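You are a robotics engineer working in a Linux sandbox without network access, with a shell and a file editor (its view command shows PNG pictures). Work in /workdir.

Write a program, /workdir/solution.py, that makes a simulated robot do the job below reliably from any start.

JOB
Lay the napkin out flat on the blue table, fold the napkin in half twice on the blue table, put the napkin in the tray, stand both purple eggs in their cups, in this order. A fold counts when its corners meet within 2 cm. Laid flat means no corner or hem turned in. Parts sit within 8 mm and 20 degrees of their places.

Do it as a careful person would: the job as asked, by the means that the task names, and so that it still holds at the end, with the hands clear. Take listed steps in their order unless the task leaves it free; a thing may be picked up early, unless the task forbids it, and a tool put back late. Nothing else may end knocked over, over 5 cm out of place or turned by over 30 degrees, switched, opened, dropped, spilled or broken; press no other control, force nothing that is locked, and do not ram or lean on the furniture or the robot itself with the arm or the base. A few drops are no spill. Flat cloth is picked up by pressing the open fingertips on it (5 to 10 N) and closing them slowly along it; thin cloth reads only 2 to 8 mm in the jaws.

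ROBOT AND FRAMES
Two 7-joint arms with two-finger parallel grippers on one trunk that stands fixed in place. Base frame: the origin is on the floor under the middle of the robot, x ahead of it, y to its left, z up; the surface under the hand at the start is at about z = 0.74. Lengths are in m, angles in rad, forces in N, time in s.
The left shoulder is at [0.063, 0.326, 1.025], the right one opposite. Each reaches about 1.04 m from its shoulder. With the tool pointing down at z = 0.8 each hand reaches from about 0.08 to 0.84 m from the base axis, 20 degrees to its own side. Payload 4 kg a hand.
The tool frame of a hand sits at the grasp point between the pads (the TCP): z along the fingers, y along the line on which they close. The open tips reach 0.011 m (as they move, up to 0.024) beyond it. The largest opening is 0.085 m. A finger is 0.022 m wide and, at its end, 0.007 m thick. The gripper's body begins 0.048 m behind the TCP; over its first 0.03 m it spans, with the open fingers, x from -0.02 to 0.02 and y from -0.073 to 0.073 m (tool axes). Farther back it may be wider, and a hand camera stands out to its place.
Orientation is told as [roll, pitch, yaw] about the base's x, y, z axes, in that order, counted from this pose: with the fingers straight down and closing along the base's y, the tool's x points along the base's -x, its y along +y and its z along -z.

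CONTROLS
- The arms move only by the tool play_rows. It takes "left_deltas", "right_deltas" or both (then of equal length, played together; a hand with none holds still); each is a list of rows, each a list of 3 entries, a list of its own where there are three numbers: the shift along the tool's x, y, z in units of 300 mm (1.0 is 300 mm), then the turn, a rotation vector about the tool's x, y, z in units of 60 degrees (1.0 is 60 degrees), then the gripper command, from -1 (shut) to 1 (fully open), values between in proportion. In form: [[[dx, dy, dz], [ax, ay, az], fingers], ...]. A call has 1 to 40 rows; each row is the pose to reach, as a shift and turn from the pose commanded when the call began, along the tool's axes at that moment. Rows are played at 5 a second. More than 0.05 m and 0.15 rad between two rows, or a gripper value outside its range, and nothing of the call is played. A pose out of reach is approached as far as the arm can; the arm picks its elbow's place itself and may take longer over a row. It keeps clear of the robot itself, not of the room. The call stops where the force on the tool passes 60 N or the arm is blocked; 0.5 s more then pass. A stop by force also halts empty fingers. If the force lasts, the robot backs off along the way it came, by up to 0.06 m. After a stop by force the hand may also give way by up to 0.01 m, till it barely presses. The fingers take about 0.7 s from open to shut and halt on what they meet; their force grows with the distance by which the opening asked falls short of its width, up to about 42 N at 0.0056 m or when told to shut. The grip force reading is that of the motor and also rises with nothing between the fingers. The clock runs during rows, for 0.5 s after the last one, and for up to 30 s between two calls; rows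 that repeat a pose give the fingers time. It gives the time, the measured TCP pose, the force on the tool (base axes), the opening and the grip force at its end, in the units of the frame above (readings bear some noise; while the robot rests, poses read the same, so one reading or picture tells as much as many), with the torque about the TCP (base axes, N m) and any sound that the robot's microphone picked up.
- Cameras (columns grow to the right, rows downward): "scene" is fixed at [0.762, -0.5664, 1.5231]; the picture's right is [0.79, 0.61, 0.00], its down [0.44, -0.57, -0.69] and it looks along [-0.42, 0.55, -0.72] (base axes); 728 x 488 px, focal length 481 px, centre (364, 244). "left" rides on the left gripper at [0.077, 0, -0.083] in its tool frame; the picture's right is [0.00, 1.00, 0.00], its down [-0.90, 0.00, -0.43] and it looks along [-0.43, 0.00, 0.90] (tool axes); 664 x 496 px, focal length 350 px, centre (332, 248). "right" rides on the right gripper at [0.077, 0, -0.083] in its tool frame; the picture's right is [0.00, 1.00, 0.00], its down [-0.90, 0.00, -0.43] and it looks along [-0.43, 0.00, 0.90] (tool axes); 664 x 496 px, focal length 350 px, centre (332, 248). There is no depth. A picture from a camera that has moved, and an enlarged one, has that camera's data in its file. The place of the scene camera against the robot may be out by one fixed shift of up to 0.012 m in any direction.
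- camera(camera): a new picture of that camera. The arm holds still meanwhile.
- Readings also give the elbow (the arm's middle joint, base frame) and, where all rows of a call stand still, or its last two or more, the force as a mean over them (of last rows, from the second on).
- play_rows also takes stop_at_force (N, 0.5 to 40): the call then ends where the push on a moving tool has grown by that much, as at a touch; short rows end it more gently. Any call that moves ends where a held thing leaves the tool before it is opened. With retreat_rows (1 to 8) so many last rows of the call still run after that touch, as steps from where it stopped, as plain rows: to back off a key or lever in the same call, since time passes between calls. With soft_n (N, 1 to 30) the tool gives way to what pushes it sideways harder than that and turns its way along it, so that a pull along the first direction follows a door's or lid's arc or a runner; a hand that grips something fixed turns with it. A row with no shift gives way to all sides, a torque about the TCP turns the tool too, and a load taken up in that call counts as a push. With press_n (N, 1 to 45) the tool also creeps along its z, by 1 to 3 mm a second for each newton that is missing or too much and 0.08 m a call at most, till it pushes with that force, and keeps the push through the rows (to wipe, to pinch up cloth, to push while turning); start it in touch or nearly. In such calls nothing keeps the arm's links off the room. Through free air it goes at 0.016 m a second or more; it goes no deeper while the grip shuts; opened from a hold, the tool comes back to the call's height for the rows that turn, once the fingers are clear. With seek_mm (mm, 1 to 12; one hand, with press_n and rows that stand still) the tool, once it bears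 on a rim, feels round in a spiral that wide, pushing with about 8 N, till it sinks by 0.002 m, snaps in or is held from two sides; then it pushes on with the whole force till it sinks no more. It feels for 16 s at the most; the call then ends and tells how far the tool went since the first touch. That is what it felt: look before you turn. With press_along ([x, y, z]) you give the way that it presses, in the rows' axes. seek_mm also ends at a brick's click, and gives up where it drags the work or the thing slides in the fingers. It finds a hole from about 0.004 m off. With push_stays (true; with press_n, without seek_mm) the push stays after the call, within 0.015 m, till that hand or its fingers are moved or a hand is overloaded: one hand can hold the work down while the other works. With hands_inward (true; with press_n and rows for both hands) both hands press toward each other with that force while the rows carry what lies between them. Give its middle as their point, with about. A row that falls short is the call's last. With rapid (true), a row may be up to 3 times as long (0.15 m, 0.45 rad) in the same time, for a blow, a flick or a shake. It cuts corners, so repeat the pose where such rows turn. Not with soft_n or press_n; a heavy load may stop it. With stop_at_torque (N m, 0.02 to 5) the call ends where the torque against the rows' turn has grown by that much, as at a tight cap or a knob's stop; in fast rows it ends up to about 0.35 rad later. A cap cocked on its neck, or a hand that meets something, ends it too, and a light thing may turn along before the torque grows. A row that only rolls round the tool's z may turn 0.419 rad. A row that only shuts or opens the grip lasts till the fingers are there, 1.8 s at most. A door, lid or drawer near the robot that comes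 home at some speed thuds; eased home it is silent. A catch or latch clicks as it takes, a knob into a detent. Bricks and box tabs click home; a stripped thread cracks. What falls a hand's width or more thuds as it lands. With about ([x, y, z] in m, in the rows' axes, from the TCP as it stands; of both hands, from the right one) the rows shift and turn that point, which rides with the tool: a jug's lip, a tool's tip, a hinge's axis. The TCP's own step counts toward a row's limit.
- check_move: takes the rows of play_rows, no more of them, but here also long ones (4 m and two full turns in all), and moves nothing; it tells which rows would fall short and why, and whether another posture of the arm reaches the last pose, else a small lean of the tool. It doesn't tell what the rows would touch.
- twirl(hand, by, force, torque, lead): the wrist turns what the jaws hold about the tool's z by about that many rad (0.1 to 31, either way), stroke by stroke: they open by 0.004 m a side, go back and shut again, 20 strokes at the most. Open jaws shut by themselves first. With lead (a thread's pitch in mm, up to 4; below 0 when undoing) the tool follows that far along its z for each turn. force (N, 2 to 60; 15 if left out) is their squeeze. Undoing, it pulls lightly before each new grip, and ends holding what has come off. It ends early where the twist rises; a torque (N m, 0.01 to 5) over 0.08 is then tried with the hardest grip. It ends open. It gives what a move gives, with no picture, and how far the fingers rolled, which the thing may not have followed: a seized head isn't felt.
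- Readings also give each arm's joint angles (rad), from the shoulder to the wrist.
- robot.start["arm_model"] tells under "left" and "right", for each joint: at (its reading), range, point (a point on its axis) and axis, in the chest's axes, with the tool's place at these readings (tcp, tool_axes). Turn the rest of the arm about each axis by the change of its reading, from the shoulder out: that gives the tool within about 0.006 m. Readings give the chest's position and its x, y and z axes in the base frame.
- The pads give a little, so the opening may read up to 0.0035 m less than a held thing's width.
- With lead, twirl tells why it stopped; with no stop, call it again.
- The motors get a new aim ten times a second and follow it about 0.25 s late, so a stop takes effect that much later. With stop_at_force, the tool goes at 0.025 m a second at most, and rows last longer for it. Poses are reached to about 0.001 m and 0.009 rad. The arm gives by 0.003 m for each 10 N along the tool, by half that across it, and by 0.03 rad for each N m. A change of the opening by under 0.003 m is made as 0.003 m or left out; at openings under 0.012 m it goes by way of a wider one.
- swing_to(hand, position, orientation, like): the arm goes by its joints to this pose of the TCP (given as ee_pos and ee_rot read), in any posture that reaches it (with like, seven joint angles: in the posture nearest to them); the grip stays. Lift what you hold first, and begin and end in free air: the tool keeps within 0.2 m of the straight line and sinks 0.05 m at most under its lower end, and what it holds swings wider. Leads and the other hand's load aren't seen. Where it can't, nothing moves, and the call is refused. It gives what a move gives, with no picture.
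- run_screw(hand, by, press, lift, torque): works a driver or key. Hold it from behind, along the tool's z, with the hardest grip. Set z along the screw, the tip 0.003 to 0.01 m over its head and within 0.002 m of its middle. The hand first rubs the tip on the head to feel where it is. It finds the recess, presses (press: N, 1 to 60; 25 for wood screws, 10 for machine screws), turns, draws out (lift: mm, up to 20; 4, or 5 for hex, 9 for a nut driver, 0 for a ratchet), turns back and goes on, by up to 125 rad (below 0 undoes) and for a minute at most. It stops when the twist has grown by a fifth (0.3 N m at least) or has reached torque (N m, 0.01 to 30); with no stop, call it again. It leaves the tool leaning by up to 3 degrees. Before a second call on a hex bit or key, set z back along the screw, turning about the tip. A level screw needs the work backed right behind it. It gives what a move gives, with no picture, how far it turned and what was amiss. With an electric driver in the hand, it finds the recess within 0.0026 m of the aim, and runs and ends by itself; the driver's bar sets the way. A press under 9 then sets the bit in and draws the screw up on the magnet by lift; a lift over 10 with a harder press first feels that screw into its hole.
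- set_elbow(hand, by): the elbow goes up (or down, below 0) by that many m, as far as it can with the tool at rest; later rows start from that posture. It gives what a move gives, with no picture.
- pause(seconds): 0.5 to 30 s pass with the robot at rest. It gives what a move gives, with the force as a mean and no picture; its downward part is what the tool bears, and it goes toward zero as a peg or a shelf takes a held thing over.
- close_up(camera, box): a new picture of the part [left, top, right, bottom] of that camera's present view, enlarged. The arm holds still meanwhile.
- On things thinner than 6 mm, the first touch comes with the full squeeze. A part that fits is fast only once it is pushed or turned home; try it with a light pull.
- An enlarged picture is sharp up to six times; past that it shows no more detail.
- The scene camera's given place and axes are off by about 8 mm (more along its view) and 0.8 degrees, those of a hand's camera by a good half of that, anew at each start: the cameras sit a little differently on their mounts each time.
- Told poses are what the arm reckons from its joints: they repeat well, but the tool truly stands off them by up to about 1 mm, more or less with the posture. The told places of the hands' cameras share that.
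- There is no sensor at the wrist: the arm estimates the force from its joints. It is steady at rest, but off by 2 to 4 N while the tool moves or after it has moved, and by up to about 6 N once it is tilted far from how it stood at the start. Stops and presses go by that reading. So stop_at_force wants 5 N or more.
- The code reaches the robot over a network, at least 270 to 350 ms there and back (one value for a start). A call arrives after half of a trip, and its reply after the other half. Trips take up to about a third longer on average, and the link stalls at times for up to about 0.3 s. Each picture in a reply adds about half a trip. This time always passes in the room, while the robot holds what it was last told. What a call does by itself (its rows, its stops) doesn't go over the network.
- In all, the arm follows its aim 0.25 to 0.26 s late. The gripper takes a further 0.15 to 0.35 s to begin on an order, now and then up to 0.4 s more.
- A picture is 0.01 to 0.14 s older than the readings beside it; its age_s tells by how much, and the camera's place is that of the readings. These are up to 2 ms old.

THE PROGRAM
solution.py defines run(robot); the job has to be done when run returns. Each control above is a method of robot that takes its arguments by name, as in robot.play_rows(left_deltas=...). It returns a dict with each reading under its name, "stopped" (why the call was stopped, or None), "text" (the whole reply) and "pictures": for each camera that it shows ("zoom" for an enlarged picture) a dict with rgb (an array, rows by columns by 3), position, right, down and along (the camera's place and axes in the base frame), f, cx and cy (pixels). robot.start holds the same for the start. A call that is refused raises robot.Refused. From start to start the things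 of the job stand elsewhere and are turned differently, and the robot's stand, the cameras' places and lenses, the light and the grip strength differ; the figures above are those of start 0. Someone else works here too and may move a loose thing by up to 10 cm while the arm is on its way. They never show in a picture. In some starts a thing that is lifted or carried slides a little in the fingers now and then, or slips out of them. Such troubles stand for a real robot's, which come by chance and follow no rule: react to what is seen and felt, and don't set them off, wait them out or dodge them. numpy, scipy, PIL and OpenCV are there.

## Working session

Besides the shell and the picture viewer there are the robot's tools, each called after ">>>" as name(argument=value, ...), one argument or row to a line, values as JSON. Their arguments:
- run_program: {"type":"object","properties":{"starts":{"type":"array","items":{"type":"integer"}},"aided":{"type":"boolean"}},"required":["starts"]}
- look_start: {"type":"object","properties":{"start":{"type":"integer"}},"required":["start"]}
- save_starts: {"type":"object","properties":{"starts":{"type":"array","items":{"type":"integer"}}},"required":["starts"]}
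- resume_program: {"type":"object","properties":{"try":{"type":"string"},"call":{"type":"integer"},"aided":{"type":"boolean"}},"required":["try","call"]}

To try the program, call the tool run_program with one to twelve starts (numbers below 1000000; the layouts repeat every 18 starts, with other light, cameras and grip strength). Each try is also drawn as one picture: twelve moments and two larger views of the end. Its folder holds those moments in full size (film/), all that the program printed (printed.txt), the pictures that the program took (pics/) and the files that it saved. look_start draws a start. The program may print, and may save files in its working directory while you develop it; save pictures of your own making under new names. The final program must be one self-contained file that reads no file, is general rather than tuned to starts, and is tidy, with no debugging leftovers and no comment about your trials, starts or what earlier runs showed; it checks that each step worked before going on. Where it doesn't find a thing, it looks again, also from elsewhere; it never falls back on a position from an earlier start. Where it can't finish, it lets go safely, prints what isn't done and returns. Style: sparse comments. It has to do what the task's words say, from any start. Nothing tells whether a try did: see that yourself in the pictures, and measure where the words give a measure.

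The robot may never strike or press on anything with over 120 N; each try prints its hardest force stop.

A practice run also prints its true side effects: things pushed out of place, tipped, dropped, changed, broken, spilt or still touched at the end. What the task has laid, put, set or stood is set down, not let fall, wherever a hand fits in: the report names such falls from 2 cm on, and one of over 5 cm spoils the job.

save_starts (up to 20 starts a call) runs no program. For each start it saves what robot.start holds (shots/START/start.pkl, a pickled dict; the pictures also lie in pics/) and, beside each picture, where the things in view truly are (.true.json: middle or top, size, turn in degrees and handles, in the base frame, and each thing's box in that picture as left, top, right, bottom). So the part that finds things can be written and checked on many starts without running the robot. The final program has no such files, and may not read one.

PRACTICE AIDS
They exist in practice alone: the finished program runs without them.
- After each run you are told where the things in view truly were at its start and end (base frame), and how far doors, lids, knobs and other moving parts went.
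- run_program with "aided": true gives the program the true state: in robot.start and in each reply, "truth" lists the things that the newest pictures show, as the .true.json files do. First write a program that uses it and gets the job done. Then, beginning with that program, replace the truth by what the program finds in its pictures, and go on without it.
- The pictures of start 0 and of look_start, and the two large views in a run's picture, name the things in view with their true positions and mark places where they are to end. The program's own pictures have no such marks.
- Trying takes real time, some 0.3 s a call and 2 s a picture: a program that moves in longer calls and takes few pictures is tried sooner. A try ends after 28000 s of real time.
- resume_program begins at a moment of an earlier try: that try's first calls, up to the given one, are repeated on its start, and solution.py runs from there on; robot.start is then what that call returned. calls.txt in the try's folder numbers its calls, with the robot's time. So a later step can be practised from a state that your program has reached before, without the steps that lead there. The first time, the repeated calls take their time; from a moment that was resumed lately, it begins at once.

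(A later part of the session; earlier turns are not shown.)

>>> run_program(
  starts=[30,31,32,33,34,35,36,37,38,39,40,41],
  aided=true,
)

```text
start 30: the program ran to its end; ended at 431 s after 159 calls; force stops 0; side effects: none; picture: runs/072_start30/film.png
truly, at the start (base frame, m): napkin middle [0.517, 0.199, 0.758], its own corners [[0.492, 0.151, 0.741], [0.405, 0.19, 0.751], [0.485, 0.29, 0.74], [0.679, 0.183, 0.741]], 30% lying open; blue table top [0.547, 0.298, 0.74], turned 90.0 degrees; breakfast tray top [0.402, -0.18, 0.745], turned -90.0 degrees; purple egg middle [0.627, -0.377, 0.761], turned 65.0 degrees; purple egg middle [0.32, -0.406, 0.761], turned -14.0 degrees; double egg cup middle [0.525, -0.18, 0.76], turned 90.0 degrees; tray middle [0.402, -0.18, 0.75], turned -90.0 degrees; drying stand middle [0.437, -0.365, 0.747], turned -180.0 degrees; green iced cake middle [0.367, 0.5, 0.752], turned -175.0 degrees; pink cake box right back ear middle [0.488, 0.592, 0.741], turned to 0.0 degrees (shut 90.0, open 0.0); pink cake box right side middle [0.4, 0.592, 0.741], turned to 0.0 degrees (shut 90.0, open 0.0); pink cake box right lid wing middle [0.574, 0.602, 0.741], turned to 0.0 degrees (shut 90.0, open 0.0)
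truly, at the end (base frame, m): napkin middle [0.429, 0.243, 0.744], its own corners [[0.357, 0.08, 0.751], [0.338, 0.374, 0.741], [0.334, 0.38, 0.741], [0.361, 0.076, 0.752]], 45% lying open; blue table top [0.547, 0.298, 0.74], turned 90.0 degrees; breakfast tray top [0.402, -0.18, 0.745], turned -90.0 degrees; purple egg middle [0.627, -0.377, 0.761], turned 65.0 degrees; purple egg middle [0.32, -0.406, 0.761], turned -14.0 degrees; green iced cake middle [0.367, 0.5, 0.752], turned -175.0 degrees; pink cake box right front ear middle [0.31, 0.592, 0.741], turned to -0.0 degrees (shut 90.0, open 0.0); pink cake box right side middle [0.4, 0.592, 0.741], turned to 0.0 degrees (shut 90.0, open 0.0); tray middle [0.402, -0.18, 0.75], turned -90.0 degrees; double egg cup middle [0.525, -0.18, 0.76], turned 90.0 degrees; pink cake box right back ear middle [0.488, 0.592, 0.741], turned to 0.0 degrees (shut 90.0, open 0.0); drying stand middle [0.437, -0.365, 0.747], turned -180.0 degrees; pink cake box right lid wing middle [0.574, 0.602, 0.741], turned to 0.0 degrees (shut 90.0, open 0.0); pink cake box inner wall middle [0.262, 0.7, 0.741], turned to 0.0 degrees (shut 90.0, open 0.0); pink cake box lid middle [0.571, 0.7, 0.741], turned to -0.0 degrees (shut 90.0, open 0.0)
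truly, parts that move: pink cake box right back ear turns from 90 (shut) to 0 (open) degrees: 0 at the start, 0 to 0 on the way, 0 at the end; pink cake box right side turns from 90 (shut) to 0 (open) degrees: 0 at the start, 0 to 0 on the way, 0 at the end; pink cake box right lid wing turns from 90 (shut) to 0 (open) degrees: 0 at the start, 0 to 0 on the way, 0 at the end; pink cake box right front ear turns from 90 (shut) to 0 (open) degrees: -0 at the start, -0 to -0 on the way, -0 at the end; pink cake box lid turns from 90 (shut) to 0 (open) degrees: -0 at the start, -0 to -0 on the way, -0 at the end; pink cake box lid flap turns from 90 (shut) to 0 (open) degrees: 0 at the start, 0 to 0 on the way, 0 at the end; pink cake box inner wall turns from 90 (shut) to 0 (open) degrees: 0 at the start, 0 to 0 on the way, 0 at the end

start 31: the program ran to its end; ended at 455 s after 171 calls; force stops 0; side effects: none; picture: runs/072_start31/film.png
truly, at the start (base frame, m): napkin middle [0.632, 0.196, 0.759], its own corners [[0.617, 0.163, 0.74], [0.539, 0.171, 0.757], [0.574, 0.299, 0.741], [0.742, 0.216, 0.741]], 29% lying open; blue table top [0.647, 0.298, 0.74], turned 90.0 degrees; breakfast tray top [0.502, -0.18, 0.745], turned -90.0 degrees; purple egg middle [0.402, -0.371, 0.761], turned -127.0 degrees; purple egg middle [0.586, -0.405, 0.775], turned 89.0 degrees; tray middle [0.502, -0.18, 0.75], turned -90.0 degrees; double egg cup middle [0.625, -0.18, 0.76], turned 90.0 degrees; drying stand middle [0.552, -0.405, 0.747], turned 179.0 degrees; green iced cake middle [0.467, 0.5, 0.752], turned -175.0 degrees
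truly, at the end (base frame, m): napkin middle [0.463, 0.195, 0.745], its own corners [[0.431, 0.026, 0.742], [0.402, 0.026, 0.741], [0.338, 0.332, 0.741], [0.353, 0.296, 0.76]], 46% lying open; blue table top [0.647, 0.298, 0.74], turned 90.0 degrees; breakfast tray top [0.502, -0.18, 0.745], turned -90.0 degrees; purple egg middle [0.402, -0.371, 0.761], turned -127.0 degrees; purple egg middle [0.586, -0.405, 0.775], turned 89.0 degrees; green iced cake middle [0.467, 0.5, 0.752], turned -175.0 degrees; tray middle [0.502, -0.18, 0.75], turned -90.0 degrees; pink cake box right front ear middle [0.41, 0.592, 0.741], turned to -0.0 degrees (shut 90.0, open 0.0); double egg cup middle [0.625, -0.18, 0.76], turned 90.0 degrees; drying stand middle [0.552, -0.405, 0.747], turned 179.0 degrees; pink cake box right side middle [0.5, 0.592, 0.741], turned to 0.0 degrees (shut 90.0, open 0.0); pink cake box inner wall middle [0.362, 0.7, 0.741], turned to 0.0 degrees (shut 90.0, open 0.0); pink cake box wall top middle [0.387, 0.7, 0.741], turned to -0.0 degrees (shut 90.0, open 0.0); pink cake box front wall middle [0.412, 0.7, 0.741], turned to -0.0 degrees (shut 90.0, open 0.0)
truly, parts that move: pink cake box right side turns from 90 (shut) to 0 (open) degrees: 0 at the start, 0 to 0 on the way, 0 at the end; pink cake box right back ear turns from 90 (shut) to 0 (open) degrees: 0 at the start, 0 to 0 on the way, 0 at the end; pink cake box right front ear turns from 90 (shut) to 0 (open) degrees: -0 at the start, -0 to -0 on the way, -0 at the end; pink cake box right lid wing turns from 90 (shut) to 0 (open) degrees: 0 at the start, 0 to 0 on the way, 0 at the end; pink cake box front wall turns from 90 (shut) to 0 (open) degrees: -0 at the start, -0 to -0 on the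 way, -0 at the end; pink cake box wall top turns from 90 (shut) to 0 (open) degrees: -0 at the start, -0 to -0 on the way, -0 at the end; pink cake box inner wall turns from 90 (shut) to 0 (open) degrees: 0 at the start, 0 to 0 on the way, 0 at the end

start 32: the program ran to its end; ended at 554 s after 201 calls; force stops 0; side effects: none; picture: runs/072_start32/film.png
truly, at the start (base frame, m): napkin middle [0.544, 0.125, 0.756], its own corners [[0.512, 0.098, 0.747], [0.439, 0.131, 0.744], [0.541, 0.23, 0.741], [0.693, 0.072, 0.741]], 29% lying open; blue table top [0.547, 0.248, 0.74], turned 90.0 degrees; breakfast tray top [0.402, -0.23, 0.745], turned -90.0 degrees; purple egg middle [0.536, -0.415, 0.775], turned 86.0 degrees; purple egg middle [0.398, -0.406, 0.761], turned -51.0 degrees; double egg cup middle [0.525, -0.23, 0.76], turned 90.0 degrees; tray middle [0.402, -0.23, 0.75], turned -90.0 degrees; drying stand middle [0.57, -0.418, 0.747], turned 176.0 degrees
truly, at the end (base frame, m): napkin middle [0.401, 0.12, 0.746], its own corners [[0.316, -0.032, 0.745], [0.33, 0.231, 0.741], [0.345, 0.236, 0.789], [0.317, -0.014, 0.744]], 41% lying open; blue table top [0.547, 0.248, 0.74], turned 90.0 degrees; breakfast tray top [0.402, -0.23, 0.745], turned -90.0 degrees; purple egg middle [0.536, -0.415, 0.775], turned 86.0 degrees; purple egg middle [0.398, -0.406, 0.761], turned -51.0 degrees; green iced cake middle [0.367, 0.45, 0.752], turned -175.0 degrees; tray middle [0.402, -0.23, 0.75], turned -90.0 degrees; double egg cup middle [0.525, -0.23, 0.76], turned 90.0 degrees; pink cake box right front ear middle [0.31, 0.542, 0.741], turned to -0.0 degrees (shut 90.0, open 0.0); pink cake box right side middle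 [0.4, 0.542, 0.741], turned to 0.0 degrees (shut 90.0, open 0.0); drying stand middle [0.57, -0.418, 0.747], turned 176.0 degrees; pink cake box right back ear middle [0.488, 0.542, 0.741], turned to 0.0 degrees (shut 90.0, open 0.0); pink cake box right lid wing middle [0.574, 0.552, 0.741], turned to 0.0 degrees (shut 90.0, open 0.0)
truly, parts that move: pink cake box right lid wing turns from 90 (shut) to 0 (open) degrees: 0 at the start, 0 to 0 on the way, 0 at the end; pink cake box right back ear turns from 90 (shut) to 0 (open) degrees: 0 at the start, 0 to 0 on the way, 0 at the end; pink cake box right side turns from 90 (shut) to 0 (open) degrees: 0 at the start, 0 to 0 on the way, 0 at the end; pink cake box right front ear turns from 90 (shut) to 0 (open) degrees: -0 at the start, -0 to -0 on the way, -0 at the end

start 33: the program ran to its end; ended at 511 s after 189 calls; force stops 0; side effects: none; picture: runs/072_start33/film.png
truly, at the start (base frame, m): napkin middle [0.662, 0.328, 0.759], its own corners [[0.63, 0.313, 0.741], [0.563, 0.351, 0.741], [0.654, 0.423, 0.741], [0.798, 0.253, 0.741]], 28% lying open; blue table top [0.697, 0.398, 0.74], turned 90.0 degrees; breakfast tray top [0.552, -0.08, 0.745], turned -90.0 degrees; purple egg middle [0.423, -0.273, 0.761], turned 0.0 degrees; purple egg middle [0.777, -0.271, 0.761], turned 17.0 degrees; green iced cake middle [0.517, 0.6, 0.752], turned -175.0 degrees
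truly, at the end (base frame, m): napkin middle [0.469, 0.236, 0.744], its own corners [[0.37, 0.08, 0.741], [0.422, 0.401, 0.741], [0.39, 0.388, 0.741], [0.379, 0.079, 0.742]], 45% lying open; blue table top [0.697, 0.398, 0.74], turned 90.0 degrees; breakfast tray top [0.552, -0.08, 0.745], turned -90.0 degrees; purple egg middle [0.423, -0.273, 0.761], turned 0.0 degrees; purple egg middle [0.777, -0.271, 0.761], turned 17.0 degrees; green iced cake middle [0.517, 0.6, 0.752], turned -175.0 degrees; tray middle [0.552, -0.08, 0.75], turned -90.0 degrees; drying stand middle [0.587, -0.265, 0.747], turned -180.0 degrees; pink cake box right front ear middle [0.46, 0.692, 0.741], turned to -0.0 degrees (shut 90.0, open 0.0); double egg cup middle [0.675, -0.08, 0.76], turned 90.0 degrees; pink cake box right side middle [0.55, 0.692, 0.741], turned to 0.0 degrees (shut 90.0, open 0.0); pink cake box right back ear middle [0.638, 0.692, 0.741], turned to 0.0 degrees (shut 90.0, open 0.0)
truly, parts that move: pink cake box right back ear turns from 90 (shut) to 0 (open) degrees: 0 at the start, 0 to 0 on the way, 0 at the end; pink cake box right side turns from 90 (shut) to 0 (open) degrees: 0 at the start, 0 to 0 on the way, 0 at the end; pink cake box right lid wing turns from 90 (shut) to 0 (open) degrees: 0 at the start, 0 to 0 on the way, 0 at the end; pink cake box right front ear turns from 90 (shut) to 0 (open) degrees: -0 at the start, -0 to -0 on the way, -0 at the end; pink cake box back wall turns from 90 (shut) to 0 (open) degrees: -0 at the start, -0 to -0 on the way, -0 at the end; pink cake box lid turns from 90 (shut) to 0 (open) degrees: -0 at the start, -0 to -0 on the way, -0 at the end; pink cake box lid flap turns from 90 (shut) to 0 (open) degrees: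 0 at the start, 0 to 0 on the way, 0 at the end; pink cake box wall top turns from 90 (shut) to 0 (open) degrees: -0 at the start, -0 to -0 on the way, -0 at the end

start 34: the program ran to its end; ended at 427 s after 159 calls; force stops 0; side effects: none; picture: runs/072_start34/film.png
truly, at the start (base frame, m): napkin middle [0.508, 0.107, 0.756], its own corners [[0.49, 0.076, 0.74], [0.428, 0.056, 0.745], [0.402, 0.193, 0.741], [0.671, 0.115, 0.742]], 36% lying open; blue table top [0.547, 0.198, 0.74], turned 90.0 degrees; breakfast tray top [0.402, -0.28, 0.745], turned -90.0 degrees; purple egg middle [0.355, -0.54, 0.761], turned -165.0 degrees; purple egg middle [0.527, -0.501, 0.775], turned 89.0 degrees; double egg cup middle [0.525, -0.28, 0.76], turned 90.0 degrees; drying stand middle [0.493, -0.501, 0.747], turned 179.0 degrees; tray middle [0.402, -0.28, 0.75], turned -90.0 degrees; green iced cake middle [0.367, 0.4, 0.752], turned -175.0 degrees
truly, at the end (base frame, m): napkin middle [0.388, 0.085, 0.745], its own corners [[0.313, -0.069, 0.744], [0.323, 0.21, 0.743], [0.297, 0.208, 0.741], [0.311, -0.075, 0.746]], 43% lying open; blue table top [0.547, 0.198, 0.74], turned 90.0 degrees; breakfast tray top [0.402, -0.28, 0.745], turned -90.0 degrees; purple egg middle [0.355, -0.54, 0.761], turned -165.0 degrees; purple egg middle [0.527, -0.501, 0.775], turned 89.0 degrees; green iced cake middle [0.367, 0.4, 0.752], turned -175.0 degrees; tray middle [0.402, -0.28, 0.75], turned -90.0 degrees; double egg cup middle [0.525, -0.28, 0.76], turned 90.0 degrees; pink cake box right front ear middle [0.31, 0.492, 0.741], turned to -0.0 degrees (shut 90.0, open 0.0); pink cake box right side middle [0.4, 0.492, 0.741],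 turned to 0.0 degrees (shut 90.0, open 0.0); drying stand middle [0.493, -0.501, 0.747], turned 179.0 degrees; pink cake box right back ear middle [0.488, 0.492, 0.741], turned to 0.0 degrees (shut 90.0, open 0.0); pink cake box front wall middle [0.312, 0.6, 0.741], turned to -0.0 degrees (shut 90.0, open 0.0); pink cake box wall top middle [0.287, 0.6, 0.741], turned to -0.0 degrees (shut 90.0, open 0.0); pink cake box inner wall middle [0.263, 0.6, 0.741], turned to 0.0 degrees (shut 90.0, open 0.0); pink cake box right lid wing middle [0.574, 0.502, 0.741], turned to 0.0 degrees (shut 90.0, open 0.0)
truly, parts that move: pink cake box right back ear turns from 90 (shut) to 0 (open) degrees: 0 at the start, 0 to 0 on the way, 0 at the end; pink cake box right side turns from 90 (shut) to 0 (open) degrees: 0 at the start, 0 to 0 on the way, 0 at the end; pink cake box right front ear turns from 90 (shut) to 0 (open) degrees: -0 at the start, -0 to -0 on the way, -0 at the end; pink cake box right lid wing turns from 90 (shut) to 0 (open) degrees: 0 at the start, 0 to 0 on the way, 0 at the end; pink cake box front wall turns from 90 (shut) to 0 (open) degrees: -0 at the start, -0 to -0 on the way, -0 at the end; pink cake box back wall turns from 90 (shut) to 0 (open) degrees: -0 at the start, -0 to -0 on the way, -0 at the end; pink cake box lid turns from 90 (shut) to 0 (open) degrees: -0 at the start, -0 to -0 on the way, -0 at the end; pink cake box inner wall turns from 90 (shut) to 0 (open) degrees: 0 at the start, 0 to 0 on the way, 0 at the end

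start 35: the program ran to its end; ended at 694 s after 254 calls; force stops 0; side effects: none; picture: runs/072_start35/film.png
truly, at the start (base frame, m): napkin middle [0.564, 0.164, 0.757], its own corners [[0.535, 0.14, 0.741], [0.455, 0.169, 0.751], [0.535, 0.283, 0.741], [0.733, 0.122, 0.741]], 34% lying open; blue table top [0.697, 0.248, 0.74], turned 90.0 degrees; breakfast tray top [0.552, -0.23, 0.745], turned -90.0 degrees; purple egg middle [0.463, -0.431, 0.761], turned -137.0 degrees; purple egg middle [0.654, -0.402, 0.775], turned 89.0 degrees; tray middle [0.552, -0.23, 0.75], turned -90.0 degrees; green iced cake middle [0.517, 0.45, 0.752], turned -175.0 degrees; drying stand middle [0.62, -0.402, 0.747], turned 179.0 degrees; double egg cup middle [0.675, -0.23, 0.76], turned 90.0 degrees
truly, at the end (base frame, m): napkin middle [0.497, 0.144, 0.745], its own corners [[0.426, 0.303, 0.741], [0.417, 0.281, 0.754], [0.41, -0.007, 0.756], [0.452, -0.006, 0.741]], 43% lying open; blue table top [0.697, 0.248, 0.74], turned 90.0 degrees; breakfast tray top [0.552, -0.23, 0.745], turned -90.0 degrees; purple egg middle [0.463, -0.431, 0.761], turned -137.0 degrees; purple egg middle [0.654, -0.402, 0.775], turned 89.0 degrees; green iced cake middle [0.517, 0.45, 0.752], turned -175.0 degrees; tray middle [0.552, -0.23, 0.75], turned -90.0 degrees; pink cake box right front ear middle [0.46, 0.542, 0.741], turned to -0.0 degrees (shut 90.0, open 0.0); pink cake box right side middle [0.55, 0.542, 0.741], turned to 0.0 degrees (shut 90.0, open 0.0); drying stand middle [0.62, -0.402, 0.747], turned 179.0 degrees; double egg cup middle [0.675, -0.23, 0.76], turned 90.0 degrees; pink cake box right back ear middle [0.638, 0.542, 0.741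], turned to 0.0 degrees (shut 90.0, open 0.0); pink cake box inner wall middle [0.412, 0.65, 0.741], turned to 0.0 degrees (shut 90.0, open 0.0); pink cake box front wall middle [0.462, 0.65, 0.741], turned to -0.0 degrees (shut 90.0, open 0.0); pink cake box right lid wing middle [0.724, 0.552, 0.741], turned to 0.0 degrees (shut 90.0, open 0.0)
truly, parts that move: pink cake box right front ear turns from 90 (shut) to 0 (open) degrees: -0 at the start, -0 to -0 on the way, -0 at the end; pink cake box right side turns from 90 (shut) to 0 (open) degrees: 0 at the start, 0 to 0 on the way, 0 at the end; pink cake box right back ear turns from 90 (shut) to 0 (open) degrees: 0 at the start, 0 to 0 on the way, 0 at the end; pink cake box right lid wing turns from 90 (shut) to 0 (open) degrees: 0 at the start, 0 to 0 on the way, 0 at the end; pink cake box front wall turns from 90 (shut) to 0 (open) degrees: -0 at the start, -0 to -0 on the way, -0 at the end; pink cake box inner wall turns from 90 (shut) to 0 (open) degrees: 0 at the start, 0 to 0 on the way, 0 at the end

start 36: the program ran to its end; ended at 430 s after 158 calls; force stops 0; side effects: none; picture: runs/072_start36/film.png
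truly, at the start (base frame, m): napkin middle [0.569, 0.157, 0.756], its own corners [[0.532, 0.149, 0.741], [0.465, 0.186, 0.754], [0.565, 0.277, 0.741], [0.7, 0.075, 0.741]], 31% lying open; blue table top [0.597, 0.298, 0.74], turned 90.0 degrees; breakfast tray top [0.452, -0.18, 0.745], turned -90.0 degrees; purple egg middle [0.382, -0.395, 0.775], turned 90.0 degrees; purple egg middle [0.45, -0.395, 0.775], turned 90.0 degrees; double egg cup middle [0.575, -0.18, 0.76], turned 90.0 degrees; tray middle [0.452, -0.18, 0.75], turned -90.0 degrees; drying stand middle [0.416, -0.395, 0.747], turned 180.0 degrees; green iced cake middle [0.417, 0.5, 0.752], turned -175.0 degrees
truly, at the end (base frame, m): napkin middle [0.403, 0.177, 0.745], its own corners [[0.297, 0.031, 0.741], [0.335, 0.319, 0.741], [0.318, 0.299, 0.743], [0.302, 0.039, 0.746]], 44% lying open; blue table top [0.597, 0.298, 0.74], turned 90.0 degrees; breakfast tray top [0.452, -0.18, 0.745], turned -90.0 degrees; purple egg middle [0.382, -0.395, 0.775], turned 90.0 degrees; purple egg middle [0.45, -0.395, 0.775], turned 90.0 degrees; green iced cake middle [0.417, 0.5, 0.752], turned -175.0 degrees; tray middle [0.452, -0.18, 0.75], turned -90.0 degrees; double egg cup middle [0.575, -0.18, 0.76], turned 90.0 degrees; pink cake box right front ear middle [0.36, 0.592, 0.741], turned to -0.0 degrees (shut 90.0, open 0.0); drying stand middle [0.416, -0.395, 0.747], turned 180.0 degrees; pink cake box right side middle [0.45, 0.592, 0.741], turned to 0.0 degrees (shut 90.0, open 0.0); pink cake box right back ear middle [0.538, 0.592, 0.741], turned to 0.0 degrees (shut 90.0, open 0.0); pink cake box wall top middle [0.337, 0.7, 0.741], turned to -0.0 degrees (shut 90.0, open 0.0);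 pink cake box front wall middle [0.362, 0.7, 0.741], turned to -0.0 degrees (shut 90.0, open 0.0); pink cake box inner wall middle [0.312, 0.7, 0.741], turned to 0.0 degrees (shut 90.0, open 0.0); pink cake box right lid wing middle [0.624, 0.602, 0.741], turned to 0.0 degrees (shut 90.0, open 0.0)
truly, parts that move: pink cake box right side turns from 90 (shut) to 0 (open) degrees: 0 at the start, 0 to 0 on the way, 0 at the end; pink cake box right back ear turns from 90 (shut) to 0 (open) degrees: 0 at the start, 0 to 0 on the way, 0 at the end; pink cake box right lid wing turns from 90 (shut) to 0 (open) degrees: 0 at the start, 0 to 0 on the way, 0 at the end; pink cake box right front ear turns from 90 (shut) to 0 (open) degrees: -0 at the start, -0 to -0 on the way, -0 at the end; pink cake box back wall turns from 90 (shut) to 0 (open) degrees: -0 at the start, -0 to -0 on the way, -0 at the end; pink cake box lid turns from 90 (shut) to 0 (open) degrees: -0 at the start, -0 to -0 on the way, -0 at the end; pink cake box lid flap turns from 90 (shut) to 0 (open) degrees: 0 at the start, 0 to 0 on the way, 0 at the end; pink cake box wall top turns from 90 (shut) to 0 (open) degrees: -0 at the start, -0 to -0 on the way, -0 at the end

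start 37: the program ran to its end; ended at 448 s after 174 calls; force stops 0; side effects: none; picture: runs/072_start37/film.png
truly, at the start (base frame, m): napkin middle [0.592, 0.152, 0.757], its own corners [[0.576, 0.114, 0.741], [0.488, 0.175, 0.751], [0.522, 0.257, 0.741], [0.732, 0.102, 0.741]], 31% lying open; blue table top [0.597, 0.248, 0.74], turned 90.0 degrees; breakfast tray top [0.452, -0.23, 0.745], turned -90.0 degrees; purple egg middle [0.346, -0.41, 0.761], turned 173.0 degrees; purple egg middle [0.666, -0.392, 0.761], turned 59.0 degrees; drying stand middle [0.487, -0.415, 0.747], turned -180.0 degrees; green iced cake middle [0.417, 0.45, 0.752], turned -175.0 degrees
truly, at the end (base frame, m): napkin middle [0.332, 0.165, 0.742], its own corners [[0.327, -0.025, 0.741], [0.231, 0.286, 0.685], [0.252, 0.266, 0.7], [0.336, -0.027, 0.741]], 45% lying open; blue table top [0.597, 0.248, 0.74], turned 90.0 degrees; breakfast tray top [0.452, -0.23, 0.745], turned -90.0 degrees; purple egg middle [0.346, -0.41, 0.761], turned 173.0 degrees; purple egg middle [0.666, -0.392, 0.761], turned 59.0 degrees; tray middle [0.452, -0.23, 0.75], turned -90.0 degrees; double egg cup middle [0.575, -0.23, 0.76], turned 90.0 degrees; drying stand middle [0.487, -0.415, 0.747], turned -180.0 degrees
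truly, parts that move: pink cake box right side turns from 90 (shut) to 0 (open) degrees: 0 at the start, 0 to 0 on the way, 0 at the end; pink cake box right back ear turns from 90 (shut) to 0 (open) degrees: 0 at the start, 0 to 0 on the way, 0 at the end; pink cake box right front ear turns from 90 (shut) to 0 (open) degrees: -0 at the start, -0 to -0 on the way, -0 at the end; pink cake box right lid wing turns from 90 (shut) to 0 (open) degrees: 0 at the start, 0 to 0 on the way, 0 at the end; pink cake box back wall turns from 90 (shut) to 0 (open) degrees: -0 at the start, -0 to -0 on the way, -0 at the end; pink cake box lid turns from 90 (shut) to 0 (open) degrees: -0 at the start, -0 to -0 on the way, -0 at the end; pink cake box front wall turns from 90 (shut) to 0 (open) degrees: -0 at the start, -0 to -0 on the way, -0 at the end; pink cake box lid flap turns from 90 (shut) to 0 (open) degrees: 0 at the start, 0 to 0 on the way, 0 at the end

start 38: the program ran to its end; ended at 507 s after 185 calls; force stops 0; side effects: none; picture: runs/072_start38/film.png
truly, at the start (base frame, m): napkin middle [0.42, 0.152, 0.759], its own corners [[0.364, 0.134, 0.741], [0.317, 0.146, 0.758], [0.375, 0.243, 0.741], [0.597, 0.137, 0.741]], 29% lying open; blue table top [0.547, 0.248, 0.74], turned 90.0 degrees; breakfast tray top [0.402, -0.23, 0.745], turned -90.0 degrees; purple egg middle [0.417, -0.407, 0.775], turned 88.0 degrees; purple egg middle [0.484, -0.41, 0.775], turned 88.0 degrees; double egg cup middle [0.525, -0.23, 0.76], turned 90.0 degrees; tray middle [0.402, -0.23, 0.75], turned -90.0 degrees; drying stand middle [0.451, -0.408, 0.747], turned 178.0 degrees
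truly, at the end (base frame, m): napkin middle [0.364, 0.086, 0.744], its own corners [[0.277, -0.079, 0.743], [0.297, 0.227, 0.741], [0.294, 0.245, 0.741], [0.267, -0.073, 0.744]], 46% lying open; blue table top [0.547, 0.248, 0.74], turned 90.0 degrees; breakfast tray top [0.402, -0.23, 0.745], turned -90.0 degrees; purple egg middle [0.417, -0.407, 0.775], turned 88.0 degrees; purple egg middle [0.484, -0.41, 0.775], turned 88.0 degrees; green iced cake middle [0.367, 0.45, 0.752], turned -175.0 degrees; tray middle [0.402, -0.23, 0.75], turned -90.0 degrees; double egg cup middle [0.525, -0.23, 0.76], turned 90.0 degrees; drying stand middle [0.451, -0.408, 0.747], turned 178.0 degrees; pink cake box right front ear middle [0.31, 0.542, 0.741], turned to -0.0 degrees (shut 90.0, open 0.0); pink cake box right side middle [0.4, 0.542, 0.741], turned to 0.0 degrees (shut 90.0, open 0.0)
truly, parts that move: pink cake box right side turns from 90 (shut) to 0 (open) degrees: 0 at the start, 0 to 0 on the way, 0 at the end; pink cake box right front ear turns from 90 (shut) to 0 (open) degrees: -0 at the start, -0 to -0 on the way, -0 at the end; pink cake box right back ear turns from 90 (shut) to 0 (open) degrees: 0 at the start, 0 to 0 on the way, 0 at the end

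start 39: the program ran to its end; ended at 441 s after 164 calls; force stops 0; side effects: none; picture: runs/072_start39/film.png
truly, at the start (base frame, m): napkin middle [0.646, 0.212, 0.756], its own corners [[0.609, 0.199, 0.741], [0.552, 0.261, 0.751], [0.631, 0.321, 0.741], [0.769, 0.108, 0.742]], 32% lying open; blue table top [0.697, 0.348, 0.74], turned 90.0 degrees; breakfast tray top [0.552, -0.13, 0.745], turned -90.0 degrees; purple egg middle [0.442, -0.31, 0.761], turned -150.0 degrees; purple egg middle [0.77, -0.296, 0.761], turned 133.0 degrees
truly, at the end (base frame, m): napkin middle [0.472, 0.246, 0.745], its own corners [[0.391, 0.073, 0.741], [0.387, 0.385, 0.741], [0.386, 0.396, 0.75], [0.39, 0.109, 0.742]], 44% lying open; blue table top [0.697, 0.348, 0.74], turned 90.0 degrees; breakfast tray top [0.552, -0.13, 0.745], turned -90.0 degrees; purple egg middle [0.442, -0.31, 0.761], turned -150.0 degrees; purple egg middle [0.77, -0.296, 0.761], turned 133.0 degrees; green iced cake middle [0.517, 0.55, 0.752], turned -175.0 degrees; tray middle [0.552, -0.13, 0.75], turned -90.0 degrees; pink cake box right front ear middle [0.46, 0.642, 0.741], turned to -0.0 degrees (shut 90.0, open 0.0); pink cake box right side middle [0.55, 0.642, 0.741], turned to 0.0 degrees (shut 90.0, open 0.0); drying stand middle [0.587, -0.315, 0.747], turned -180.0 degrees; double egg cup middle [0.675, -0.13, 0.76], turned 90.0 degrees; pink cake box right back ear middle [0.638, 0.642, 0.741], turned to 0.0 degrees (shut 90.0, open 0.0)
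truly, parts that move: pink cake box right back ear turns from 90 (shut) to 0 (open) degrees: 0 at the start, 0 to 0 on the way, 0 at the end; pink cake box right side turns from 90 (shut) to 0 (open) degrees: 0 at the start, 0 to 0 on the way, 0 at the end; pink cake box right lid wing turns from 90 (shut) to 0 (open) degrees: 0 at the start, 0 to 0 on the way, 0 at the end; pink cake box right front ear turns from 90 (shut) to 0 (open) degrees: -0 at the start, -0 to -0 on the way, -0 at the end; pink cake box lid turns from 90 (shut) to 0 (open) degrees: -0 at the start, -0 to -0 on the way, -0 at the end; pink cake box lid flap turns from 90 (shut) to 0 (open) degrees: 0 at the start, 0 to 0 on the way, 0 at the end

start 40: the program ran to its end; ended at 512 s after 189 calls; force stops 0; side effects: none; picture: runs/072_start40/film.png
truly, at the start (base frame, m): napkin middle [0.582, 0.205, 0.757], its own corners [[0.572, 0.151, 0.74], [0.495, 0.159, 0.745], [0.526, 0.286, 0.742], [0.756, 0.202, 0.743]], 34% lying open; blue table top [0.647, 0.248, 0.74], turned 90.0 degrees; breakfast tray top [0.502, -0.23, 0.745], turned -90.0 degrees; purple egg middle [0.716, -0.437, 0.761], turned 69.0 degrees; purple egg middle [0.542, -0.404, 0.775], turned 88.0 degrees; drying stand middle [0.508, -0.403, 0.747], turned 178.0 degrees; green iced cake middle [0.467, 0.45, 0.752], turned -175.0 degrees
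truly, at the end (base frame, m): napkin middle [0.463, 0.165, 0.745], its own corners [[0.373, 0.02, 0.741], [0.379, 0.304, 0.745], [0.385, 0.304, 0.741], [0.428, 0.035, 0.741]], 42% lying open; blue table top [0.647, 0.248, 0.74], turned 90.0 degrees; breakfast tray top [0.502, -0.23, 0.745], turned -90.0 degrees; purple egg middle [0.716, -0.437, 0.761], turned 69.0 degrees; purple egg middle [0.542, -0.404, 0.775], turned 88.0 degrees; green iced cake middle [0.467, 0.45, 0.752], turned -175.0 degrees; tray middle [0.502, -0.23, 0.75], turned -90.0 degrees; pink cake box right front ear middle [0.41, 0.542, 0.741], turned to -0.0 degrees (shut 90.0, open 0.0); drying stand middle [0.508, -0.403, 0.747], turned 178.0 degrees; pink cake box right side middle [0.5, 0.542, 0.741], turned to 0.0 degrees (shut 90.0, open 0.0); double egg cup middle [0.625, -0.23, 0.76], turned 90.0 degrees; pink cake box right back ear middle [0.588, 0.542, 0.741], turned to 0.0 degrees (shut 90.0, open 0.0); pink cake box wall top middle [0.387, 0.65, 0.741], turned to -0.0 degrees (shut 90.0, open 0.0); pink cake box inner wall middle [0.362, 0.65, 0.741], turned to 0.0 degrees (shut 90.0, open 0.0); pink cake box front wall middle [0.412, 0.65, 0.741], turned to -0.0 degrees (shut 90.0, open 0.0); pink cake box middle [0.5, 0.65, 0.741], turned -90.0 degrees
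truly, parts that move: pink cake box right front ear turns from 90 (shut) to 0 (open) degrees: -0 at the start, -0 to -0 on the way, -0 at the end; pink cake box right side turns from 90 (shut) to 0 (open) degrees: 0 at the start, 0 to 0 on the way, 0 at the end; pink cake box right back ear turns from 90 (shut) to 0 (open) degrees: 0 at the start, 0 to 0 on the way, 0 at the end; pink cake box right lid wing turns from 90 (shut) to 0 (open) degrees: 0 at the start, 0 to 0 on the way, 0 at the end; pink cake box back wall turns from 90 (shut) to 0 (open) degrees: -0 at the start, -0 to -0 on the way, -0 at the end; pink cake box front wall turns from 90 (shut) to 0 (open) degrees: -0 at the start, -0 to -0 on the way, -0 at the end; pink cake box wall top turns from 90 (shut) to 0 (open) degrees: -0 at the start, -0 to -0 on the way, -0 at the end; pink cake box lid turns from 90 (shut) to 0 (open) degrees: -0 at the start, -0 to -0 on the way, -0 at the end

start 41: the program ran to its end; ended at 408 s after 158 calls; force stops 0; side effects: none; picture: runs/072_start41/film.png
truly, at the start (base frame, m): napkin middle [0.564, 0.33, 0.757], its own corners [[0.537, 0.293, 0.741], [0.465, 0.333, 0.766], [0.503, 0.449, 0.741], [0.707, 0.273, 0.741]], 32% lying open; blue table top [0.597, 0.348, 0.74], turned 90.0 degrees; breakfast tray top [0.452, -0.13, 0.745], turned -90.0 degrees; purple egg middle [0.4, -0.347, 0.761], turned -173.0 degrees; purple egg middle [0.607, -0.322, 0.775], turned 83.0 degrees; double egg cup middle [0.575, -0.13, 0.76], turned 90.0 degrees; tray middle [0.452, -0.13, 0.75], turned -90.0 degrees; drying stand middle [0.573, -0.318, 0.747], turned 173.0 degrees; green iced cake middle [0.417, 0.55, 0.752], turned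 -175.0 degrees
truly, at the end (base frame, m): napkin middle [0.376, 0.237, 0.745], its own corners [[0.35, 0.054, 0.744], [0.264, 0.354, 0.741], [0.24, 0.33, 0.751], [0.35, 0.063, 0.765]], 43% lying open; blue table top [0.597, 0.348, 0.74], turned 90.0 degrees; breakfast tray top [0.452, -0.13, 0.745], turned -90.0 degrees; purple egg middle [0.4, -0.347, 0.761], turned -173.0 degrees; purple egg middle [0.607, -0.322, 0.775], turned 83.0 degrees; green iced cake middle [0.417, 0.55, 0.752], turned -175.0 degrees; tray middle [0.452, -0.13, 0.75], turned -90.0 degrees; double egg cup middle [0.575, -0.13, 0.76], turned 90.0 degrees; pink cake box right front ear middle [0.36, 0.642, 0.741], turned to -0.0 degrees (shut 90.0, open 0.0); drying stand middle [0.573, -0.318, 0.747], turned 173.0 degrees; pink cake box right side middle [0.45, 0.642, 0.741], turned to 0.0 degrees (shut 90.0, open 0.0); pink cake box right back ear middle [0.538, 0.642, 0.741], turned to 0.0 degrees (shut 90.0, open 0.0); pink cake box inner wall middle [0.312, 0.75, 0.741], turned to 0.0 degrees (shut 90.0, open 0.0); pink cake box wall top middle [0.337, 0.75, 0.741], turned to -0.0 degrees (shut 90.0, open 0.0); pink cake box front wall middle [0.362, 0.75, 0.741], turned to -0.0 degrees (shut 90.0, open 0.0)
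truly, parts that move: pink cake box right side turns from 90 (shut) to 0 (open) degrees: 0 at the start, 0 to 0 on the way, 0 at the end; pink cake box right back ear turns from 90 (shut) to 0 (open) degrees: 0 at the start, 0 to 0 on the way, 0 at the end; pink cake box right front ear turns from 90 (shut) to 0 (open) degrees: -0 at the start, -0 to -0 on the way, -0 at the end; pink cake box right lid wing turns from 90 (shut) to 0 (open) degrees: 0 at the start, 0 to 0 on the way, 0 at the end; pink cake box back wall turns from 90 (shut) to 0 (open) degrees: -0 at the start, -0 to -0 on the way, -0 at the end; pink cake box lid turns from 90 (shut) to 0 (open) degrees: -0 at the start, -0 to -0 on the way, -0 at the end; pink cake box front wall turns from 90 (shut) to 0 (open) degrees: -0 at the start, -0 to -0 on the way, -0 at the end; pink cake box inner wall turns from 90 (shut) to 0 (open) degrees: 0 at the start, 0 to 0 on the way, 0 at the end
```

```bash
cd /workdir/runs; cat 072_start*/log.txt | grep TRIAL > /tmp/tr.txt; python3 - <<'E'
import collections
rows=[l.split() for l in open('/tmp/tr.txt')]
by=collections.defaultdict(list)
for _,rnd,name,i,w1,w2 in rows:
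    by[int(i)].append((int(rnd),name,float(w1),float(w2)))
for i in sorted(by):
    r=by[i]
    for grp in ('RL','N'):
        x=[a for a in r if a[1][0] in grp]
        print(i,grp,sum(a[3]>=0.0035 for a in x),'/',len(x),' '.join(f"{a[1][0]}{a[0]}:{a[2]*1e4:.0f}/{a[3]*1e4:.0f}" for a in sorted(x)))
E
```

```text
0 RL 5 / 11 L0:24/24 L0:47/47 L0:96/92 R0:36/28 R0:15/15 L1:0/0 L1:36/32 L1:104/100 R1:112/112 R1:17/17 R1:63/37
0 N 0 / 12 N0:15/15 N0:82/17 N0:22/22 N0:36/31 N0:30/30 N0:24/24 N0:32/32 N1:24/24 N1:40/32 N1:23/23 N1:19/16 N1:35/20
1 RL 3 / 13 L0:19/19 L0:19/19 L0:20/20 R0:20/20 R0:24/24 R0:84/80 L1:17/17 L1:30/30 L1:0/0 L1:87/84 R1:16/16 R1:56/29 R1:53/53
1 N 1 / 10 N0:15/15 N0:103/17 N0:16/16 N0:21/21 N0:68/17 N0:15/15 N1:20/16 N1:65/24 N1:107/104 N1:23/23
2 RL 2 / 11 L0:36/36 L0:27/27 R0:33/30 R0:27/27 R0:32/32 L1:24/24 L1:24/24 L1:30/30 R1:34/27 R1:39/23 R1:100/96
2 N 2 / 12 N0:79/79 N0:23/23 N0:29/29 N0:0/0 N0:22/22 N0:24/24 N0:32/32 N1:37/37 N1:21/21 N1:24/24 N1:24/24 N1:76/28
3 RL 2 / 11 L0:24/24 L0:48/48 L0:28/28 R0:25/25 R0:27/27 R0:48/44 L1:20/20 L1:24/24 L1:24/24 R1:24/24 R1:57/19
3 N 1 / 13 N0:23/23 N0:29/29 N0:30/30 N0:29/29 N0:55/31 N0:573/0 N1:29/29 N1:95/95 N1:31/31 N1:33/33 N1:63/22 N1:24/24 N1:27/27
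4 RL 1 / 13 L0:30/30 L0:16/16 L0:20/20 R0:29/29 R0:37/37 R0:25/25 R0:27/27 L1:61/27 L1:27/27 L1:56/29 R1:19/19 R1:32/32 R1:60/24
4 N 0 / 11 N0:65/15 N0:24/24 N0:19/19 N0:20/20 N0:16/16 N1:0/0 N1:15/15 N1:16/16 N1:29/29 N1:65/17 N1:22/22
5 RL 5 / 11 L0:27/27 L0:65/65 L0:111/111 R0:48/43 R0:37/37 R0:41/31 L1:516/0 L1:49/27 R1:33/30 R1:28/28 R1:108/105
5 N 0 / 13 N0:28/24 N0:20/20 N0:65/27 N0:27/23 N0:16/16 N0:40/29 N1:72/19 N1:27/27 N1:76/24 N1:33/30 N1:84/24 N1:32/32 N1:37/27
6 RL 4 / 13 L0:60/55 L0:63/33 L0:15/15 L0:17/17 R0:20/20 R0:24/19 R0:24/24 L1:24/24 L1:52/48 L1:0/0 R1:25/25 R1:95/99 R1:41/41
6 N 2 / 11 N0:64/20 N0:65/16 N0:19/19 N0:28/28 N0:42/19 N1:16/16 N1:96/96 N1:57/27 N1:36/24 N1:55/55 N1:440/0
7 RL 0 / 13 L0:19/19 L0:24/24 L0:30/30 R0:15/15 R0:0/0 R0:19/19 L1:33/33 L1:24/24 L1:28/28 R1:31/31 R1:33/33 R1:20/17 R1:29/29
7 N 3 / 10 N0:15/15 N0:20/20 N0:25/21 N0:16/16 N0:48/48 N0:516/0 N1:49/49 N1:35/27 N1:108/103 N1:204/24
```

```bash
cd /workdir/dev; sed -n '/# Folding/,$p' job_v68.py; ls -t *.py | head -30
```

```text
    # Folding

    def fold_once(self, square):
        """Lifts the napkin by its middle line, so that it hangs doubled, and lays it down aslant with the hems trailing."""
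        A = self.arms
        left = max(range(4), key=lambda i: square[i][1] + square[i - 1][1])
        grips, half = {}, VAR["rows"] * CHECK + 0.001
        more = (2 - VAR["rows"]) * 0.012
        for h, i in (("left", left), ("right", left - 2)):
            hem, along = (square[i] + square[i - 1]) / 2, unit(square[i] - square[i - 1])
            grips[h] = grip_at(h, hem + 0.018 * perp(along) + (0.0015, 0), along, (-half, half), heading(angle(along) + SLANT))
        if not self.pinch(grips, [(w, w, 0) for w in (0, 0.001, 0.002)], most=0.0055, step=0.004, press=9):
            return self.let_go()
        held, trail = dict(A.at), heading(SLANT)
        VAR.get("film") and hung("pinched", A, np.array([1.0, 0]))  #D
        start, turn = np.mean([p.tip[:2] for p in held.values()], 0), PI / 2 + SLANT - angle(held["left"].tip - held["right"].tip)
        goal = self.site + (0.02, -0.02) - trail * (0.064 + more / 2)
        # The left hand has to reach the far end upright for the second fold.
        goal[0] -= np.clip(dist(goal + (0.19, 0), SHOULDER["left"][:2]) - 0.675, 0, 0.022)
        over = goal + trail * 0.25

        def at(middle, z, part=1.0):
            spin = Rot.from_rotvec(UP * turn * part)
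            return {h: reachable(h, pose(spin.apply(p.tip - v3(start, TABLE)) * (0.993, 0.993, 1) + v3(middle, TABLE + z), p.yaw + turn * part, 0))
                    for h, p in held.items()}

        swing = [(at(start + (over - start) * t, 0.189 + more, t), 0.025) for t in (0, 0.25, 0.5, 0.75, 1)]
        if self.carry((at(start, 0.03, 0), 0.01)) and self.carry(*swing, (at(over, 0.174 + more), 1, 2), (at(over, 0.174 + more), 1, 6)):
            VAR.get("film") and hung("hung", A, trail)  #D
            log("  hung", [A.width(h) for h in HANDS])  #D
            # A brisk start makes the hems land trailing rather than tucked under.
            A.play([at(goal + trail * d, z) for d, z in ((0.15, 0.146 + more), (0.07, 0.09 + more * 0.6), (0.035, 0.045), (0.02, 0.025), (0, 0.01))], rapid=True)
            if not A.reply["stopped"]:
                VAR.get("film") and hung("landed", A, trail)  #D
                now = {h: A.at[h].but(width=0.03) for h in HANDS}
                A.play([now] * 4 + between(now, {h: p.moved(v3(-trail * 0.04)) for h, p in now.items()}, 0.015))
        self.let_go()

    def fold_twice(self, frame, within):
        """Turns the far end of the doubled napkin over onto its near end, the left hand that far within the open side."""
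        A = self.arms
        ends, goals = {"left": frame[2], "right": frame[1]}, {"left": frame[3], "right": frame[0]}
        along = unit(goals["left"] - ends["left"])
        across = -perp(along)
        inset, lean = {"left": within, "right": -0.016}, {"left": 0.16, "right": -0.36}
        REF[:] = goals["left"], along, across  #D
        corners("start", A)  #D

        def at(h, p, z, width=0.0, tilt=0.0):
            tip = v3(p - across * inset[h], TABLE + z)
            q = grounded(reachable(h, pose(tip, fit_yaw(h, p, angle(across) + PI, 0, 2 * PI), width, across * lean[h])))
            return q.but(lean=q.lean - along * tilt)

        def over(t, z):
            return {h: at(h, ends[h] + along * 0.038 + (goals[h] - ends[h] + 0.0095 * across - 0.068 * along) * t, z) for h in HANDS}

        def both_layers():
            log("  widths", [A.width(h) for h in HANDS])  #D
            return A.width("left") > 0.0022

        grips = {h: Grip(at(h, ends[h] + along * 0.0165, 0.001, 0.043, 0.05), along, 0) for h in HANDS}
        if not (self.pinch(grips, [(0, 0, 1)], {"left": 0.0022, "right": HELD})
                and self.carry((over(0.08, 0.04), 0.025), (over(0.2, 0.08), 0.025), (over(0.2, 0.08), 1, 2)) and both_layers()):
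            A.go((over(0, 0.004), 0.015))
            self.stroke({h: -along for h in HANDS}, 0.06)
            return self.let_go()
        corners("lifted", A, True)  #D
        arc = [(over(t, z), 0.025) for t, z in ((0.3, 0.095), (0.5, 0.11), (0.75, 0.085), (0.9, 0.045))]
        if not self.carry(*arc, (over(1, 0.01), 0.015)):
            return self.let_go()
        corners("carried", A, True)  #D
        A.play([{h: A.at[h].but(width=OPEN) for h in HANDS}] * 3)
        corners("opened", A, True)  #D
        self.sweep({h: at(h, goals[h] - along * 0.06, 0.004) for h in HANDS}, along)
        corners("swept", A, True)  #D

        def on_corner(d, z):
            return {"left": at("left", goals["left"] - along * d + across * (within - d), z)}

        A.go({"right": self.rest("right")})
        A.go(on_corner(0.05, 0.05), (on_corner(0.04, 0.018), 0.015), (on_corner(0.016, 0.012), 0.008))
        A.play([{"left": A.at["left"]}] * 6, press_n=6)
        A.go({"left": A.at["left"].back(0.06).but(width=OPEN)})
        corners("pressed", A, True)  #D

    def folded(self):
        """Looks how often the napkin is folded with its corners meeting; gives that, or None, and its frame from the first crease on."""
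        TAG[0] = "folded"  #D
        cloth = self.overview()
        gaps("FOLD", self.arms)  #D
        return cloth.folds(-heading(SLANT)), cloth

    def open_up(self, cloth):
        """Hangs a napkin that is folded once from its top layer, and lays it down on its other face; tells whether it got hold."""
        frame = cloth.facing(-heading(SLANT))
        along = unit(frame[3] - frame[2])
        inward, holds, grips = perp(along), {}, {}
        for h, corner in zip(HANDS, frame[:1:-1]):
            point = corner - SIGN[h] * INSET * along
            places = point + np.mgrid[22:37, -22:-7].reshape(2, -1).T @ np.array([inward, along]) / 1000
            depth = (cloth.weave(places, inward, along, 2)[1] - point) @ inward
            holds[h] = Hold(point, inward, None, 0)
            grips[h] = grip_at(h, point, inward, (depth - 0.001, depth + 2 * CHECK + 0.001), -outward(h, holds[h], 1))
        held = self.pinch(grips, [(0, 0, 0), (0.001, 0.001, 0), (0.001 - CHECK, 0.001 + CHECK, 0)], most=0.0028, step=0.004)
        if held:
            self.spread(holds, grips, SIDE - 2 * INSET - 0.005, 1, True, 0.021)
        self.let_go()
        return held

    def shake_out(self, cloth):
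        """Hangs the napkin from the top layer near its open corner, and lays it down trailing."""
        A = self.arms
        corner = cloth.line[np.argmax(cloth.line @ heading(2.0))]
        inward = unit(cloth.middle - corner)
        grip = grip_at("left", corner + 0.048 * inward if cloth.true[cloth.index(corner)] else cloth.middle, inward, (-0.017, 0.017))
        grip = grip._replace(pose=grip.pose.moved((TRAY_FLOOR - TABLE) * UP))

        def at(t, z):
            return {"left": reachable("left", pose(v3(self.site + t * heading(0.85), z), grip.pose.yaw, 0))}

        A.travel({"right": self.rest("right")})
        if self.pinch({"left": grip}, [(w, w, 0) for w in (0, 0.005, 0.013)]):
            up = [({"left": reachable("left", A.at["left"].moved(z * UP))}, step) for z, step in ((0.06, 0.02), (0.44, 0.04))]
            self.carry(*up, (at(-0.2, 1.2), 0.03), (at(-0.2, 1.2), 1, 4), (at(-0.1, 1.12), 0.03), (at(0.17, 0.78), 0.03), (at(0.2, 0.75), 0.015))
        self.let_go(["left"])

    def undo(self, cloth):
        if cloth.area < 0.6 * SIDE ** 2 and not (cloth.doubled(-heading(SLANT)) and self.open_up(cloth)):
            self.shake_out(cloth)

    def fold_napkin(self):
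        """Gives the napkin once it lies folded twice; begins anew where a fold does not come out right."""
        while self.arms.reply["time"] < PATIENCE:
            square = self.flatten()
            if square is not None:
                self.fold_once(square)
            folds, cloth = self.folded()
            if VAR.pop("redo", 0):  #D
                folds = None  #D
            for within in (0.058, 0.04, 0.064):
                if folds == 1 and square is not None:
                    self.fold_twice(cloth.facing(-heading(SLANT)), within)
                    folds, cloth = self.folded()
            if folds == 2 and square is not None:
                return cloth
            log("REDO", self.arms.reply["time"])  #D
            self.undo(cloth)
        raise GiveUp("the napkin would not fold with its corners meeting")
job.py
e31.py
m9.py
job2.py
vis.py
t25.py
core.py
vis_v70.py
job2_v70.py
job_v70.py
t26.py
t24.py
m8.py
mkcal.py
ids.py
cal30.py
dbg.py
t23.py
t22.py
core_v68.py
vis_v68.py
job2_v68.py
job_v68.py
t21.py
undef.py
m7.py
t20.py
t19.py
m6.py
t18.py
```

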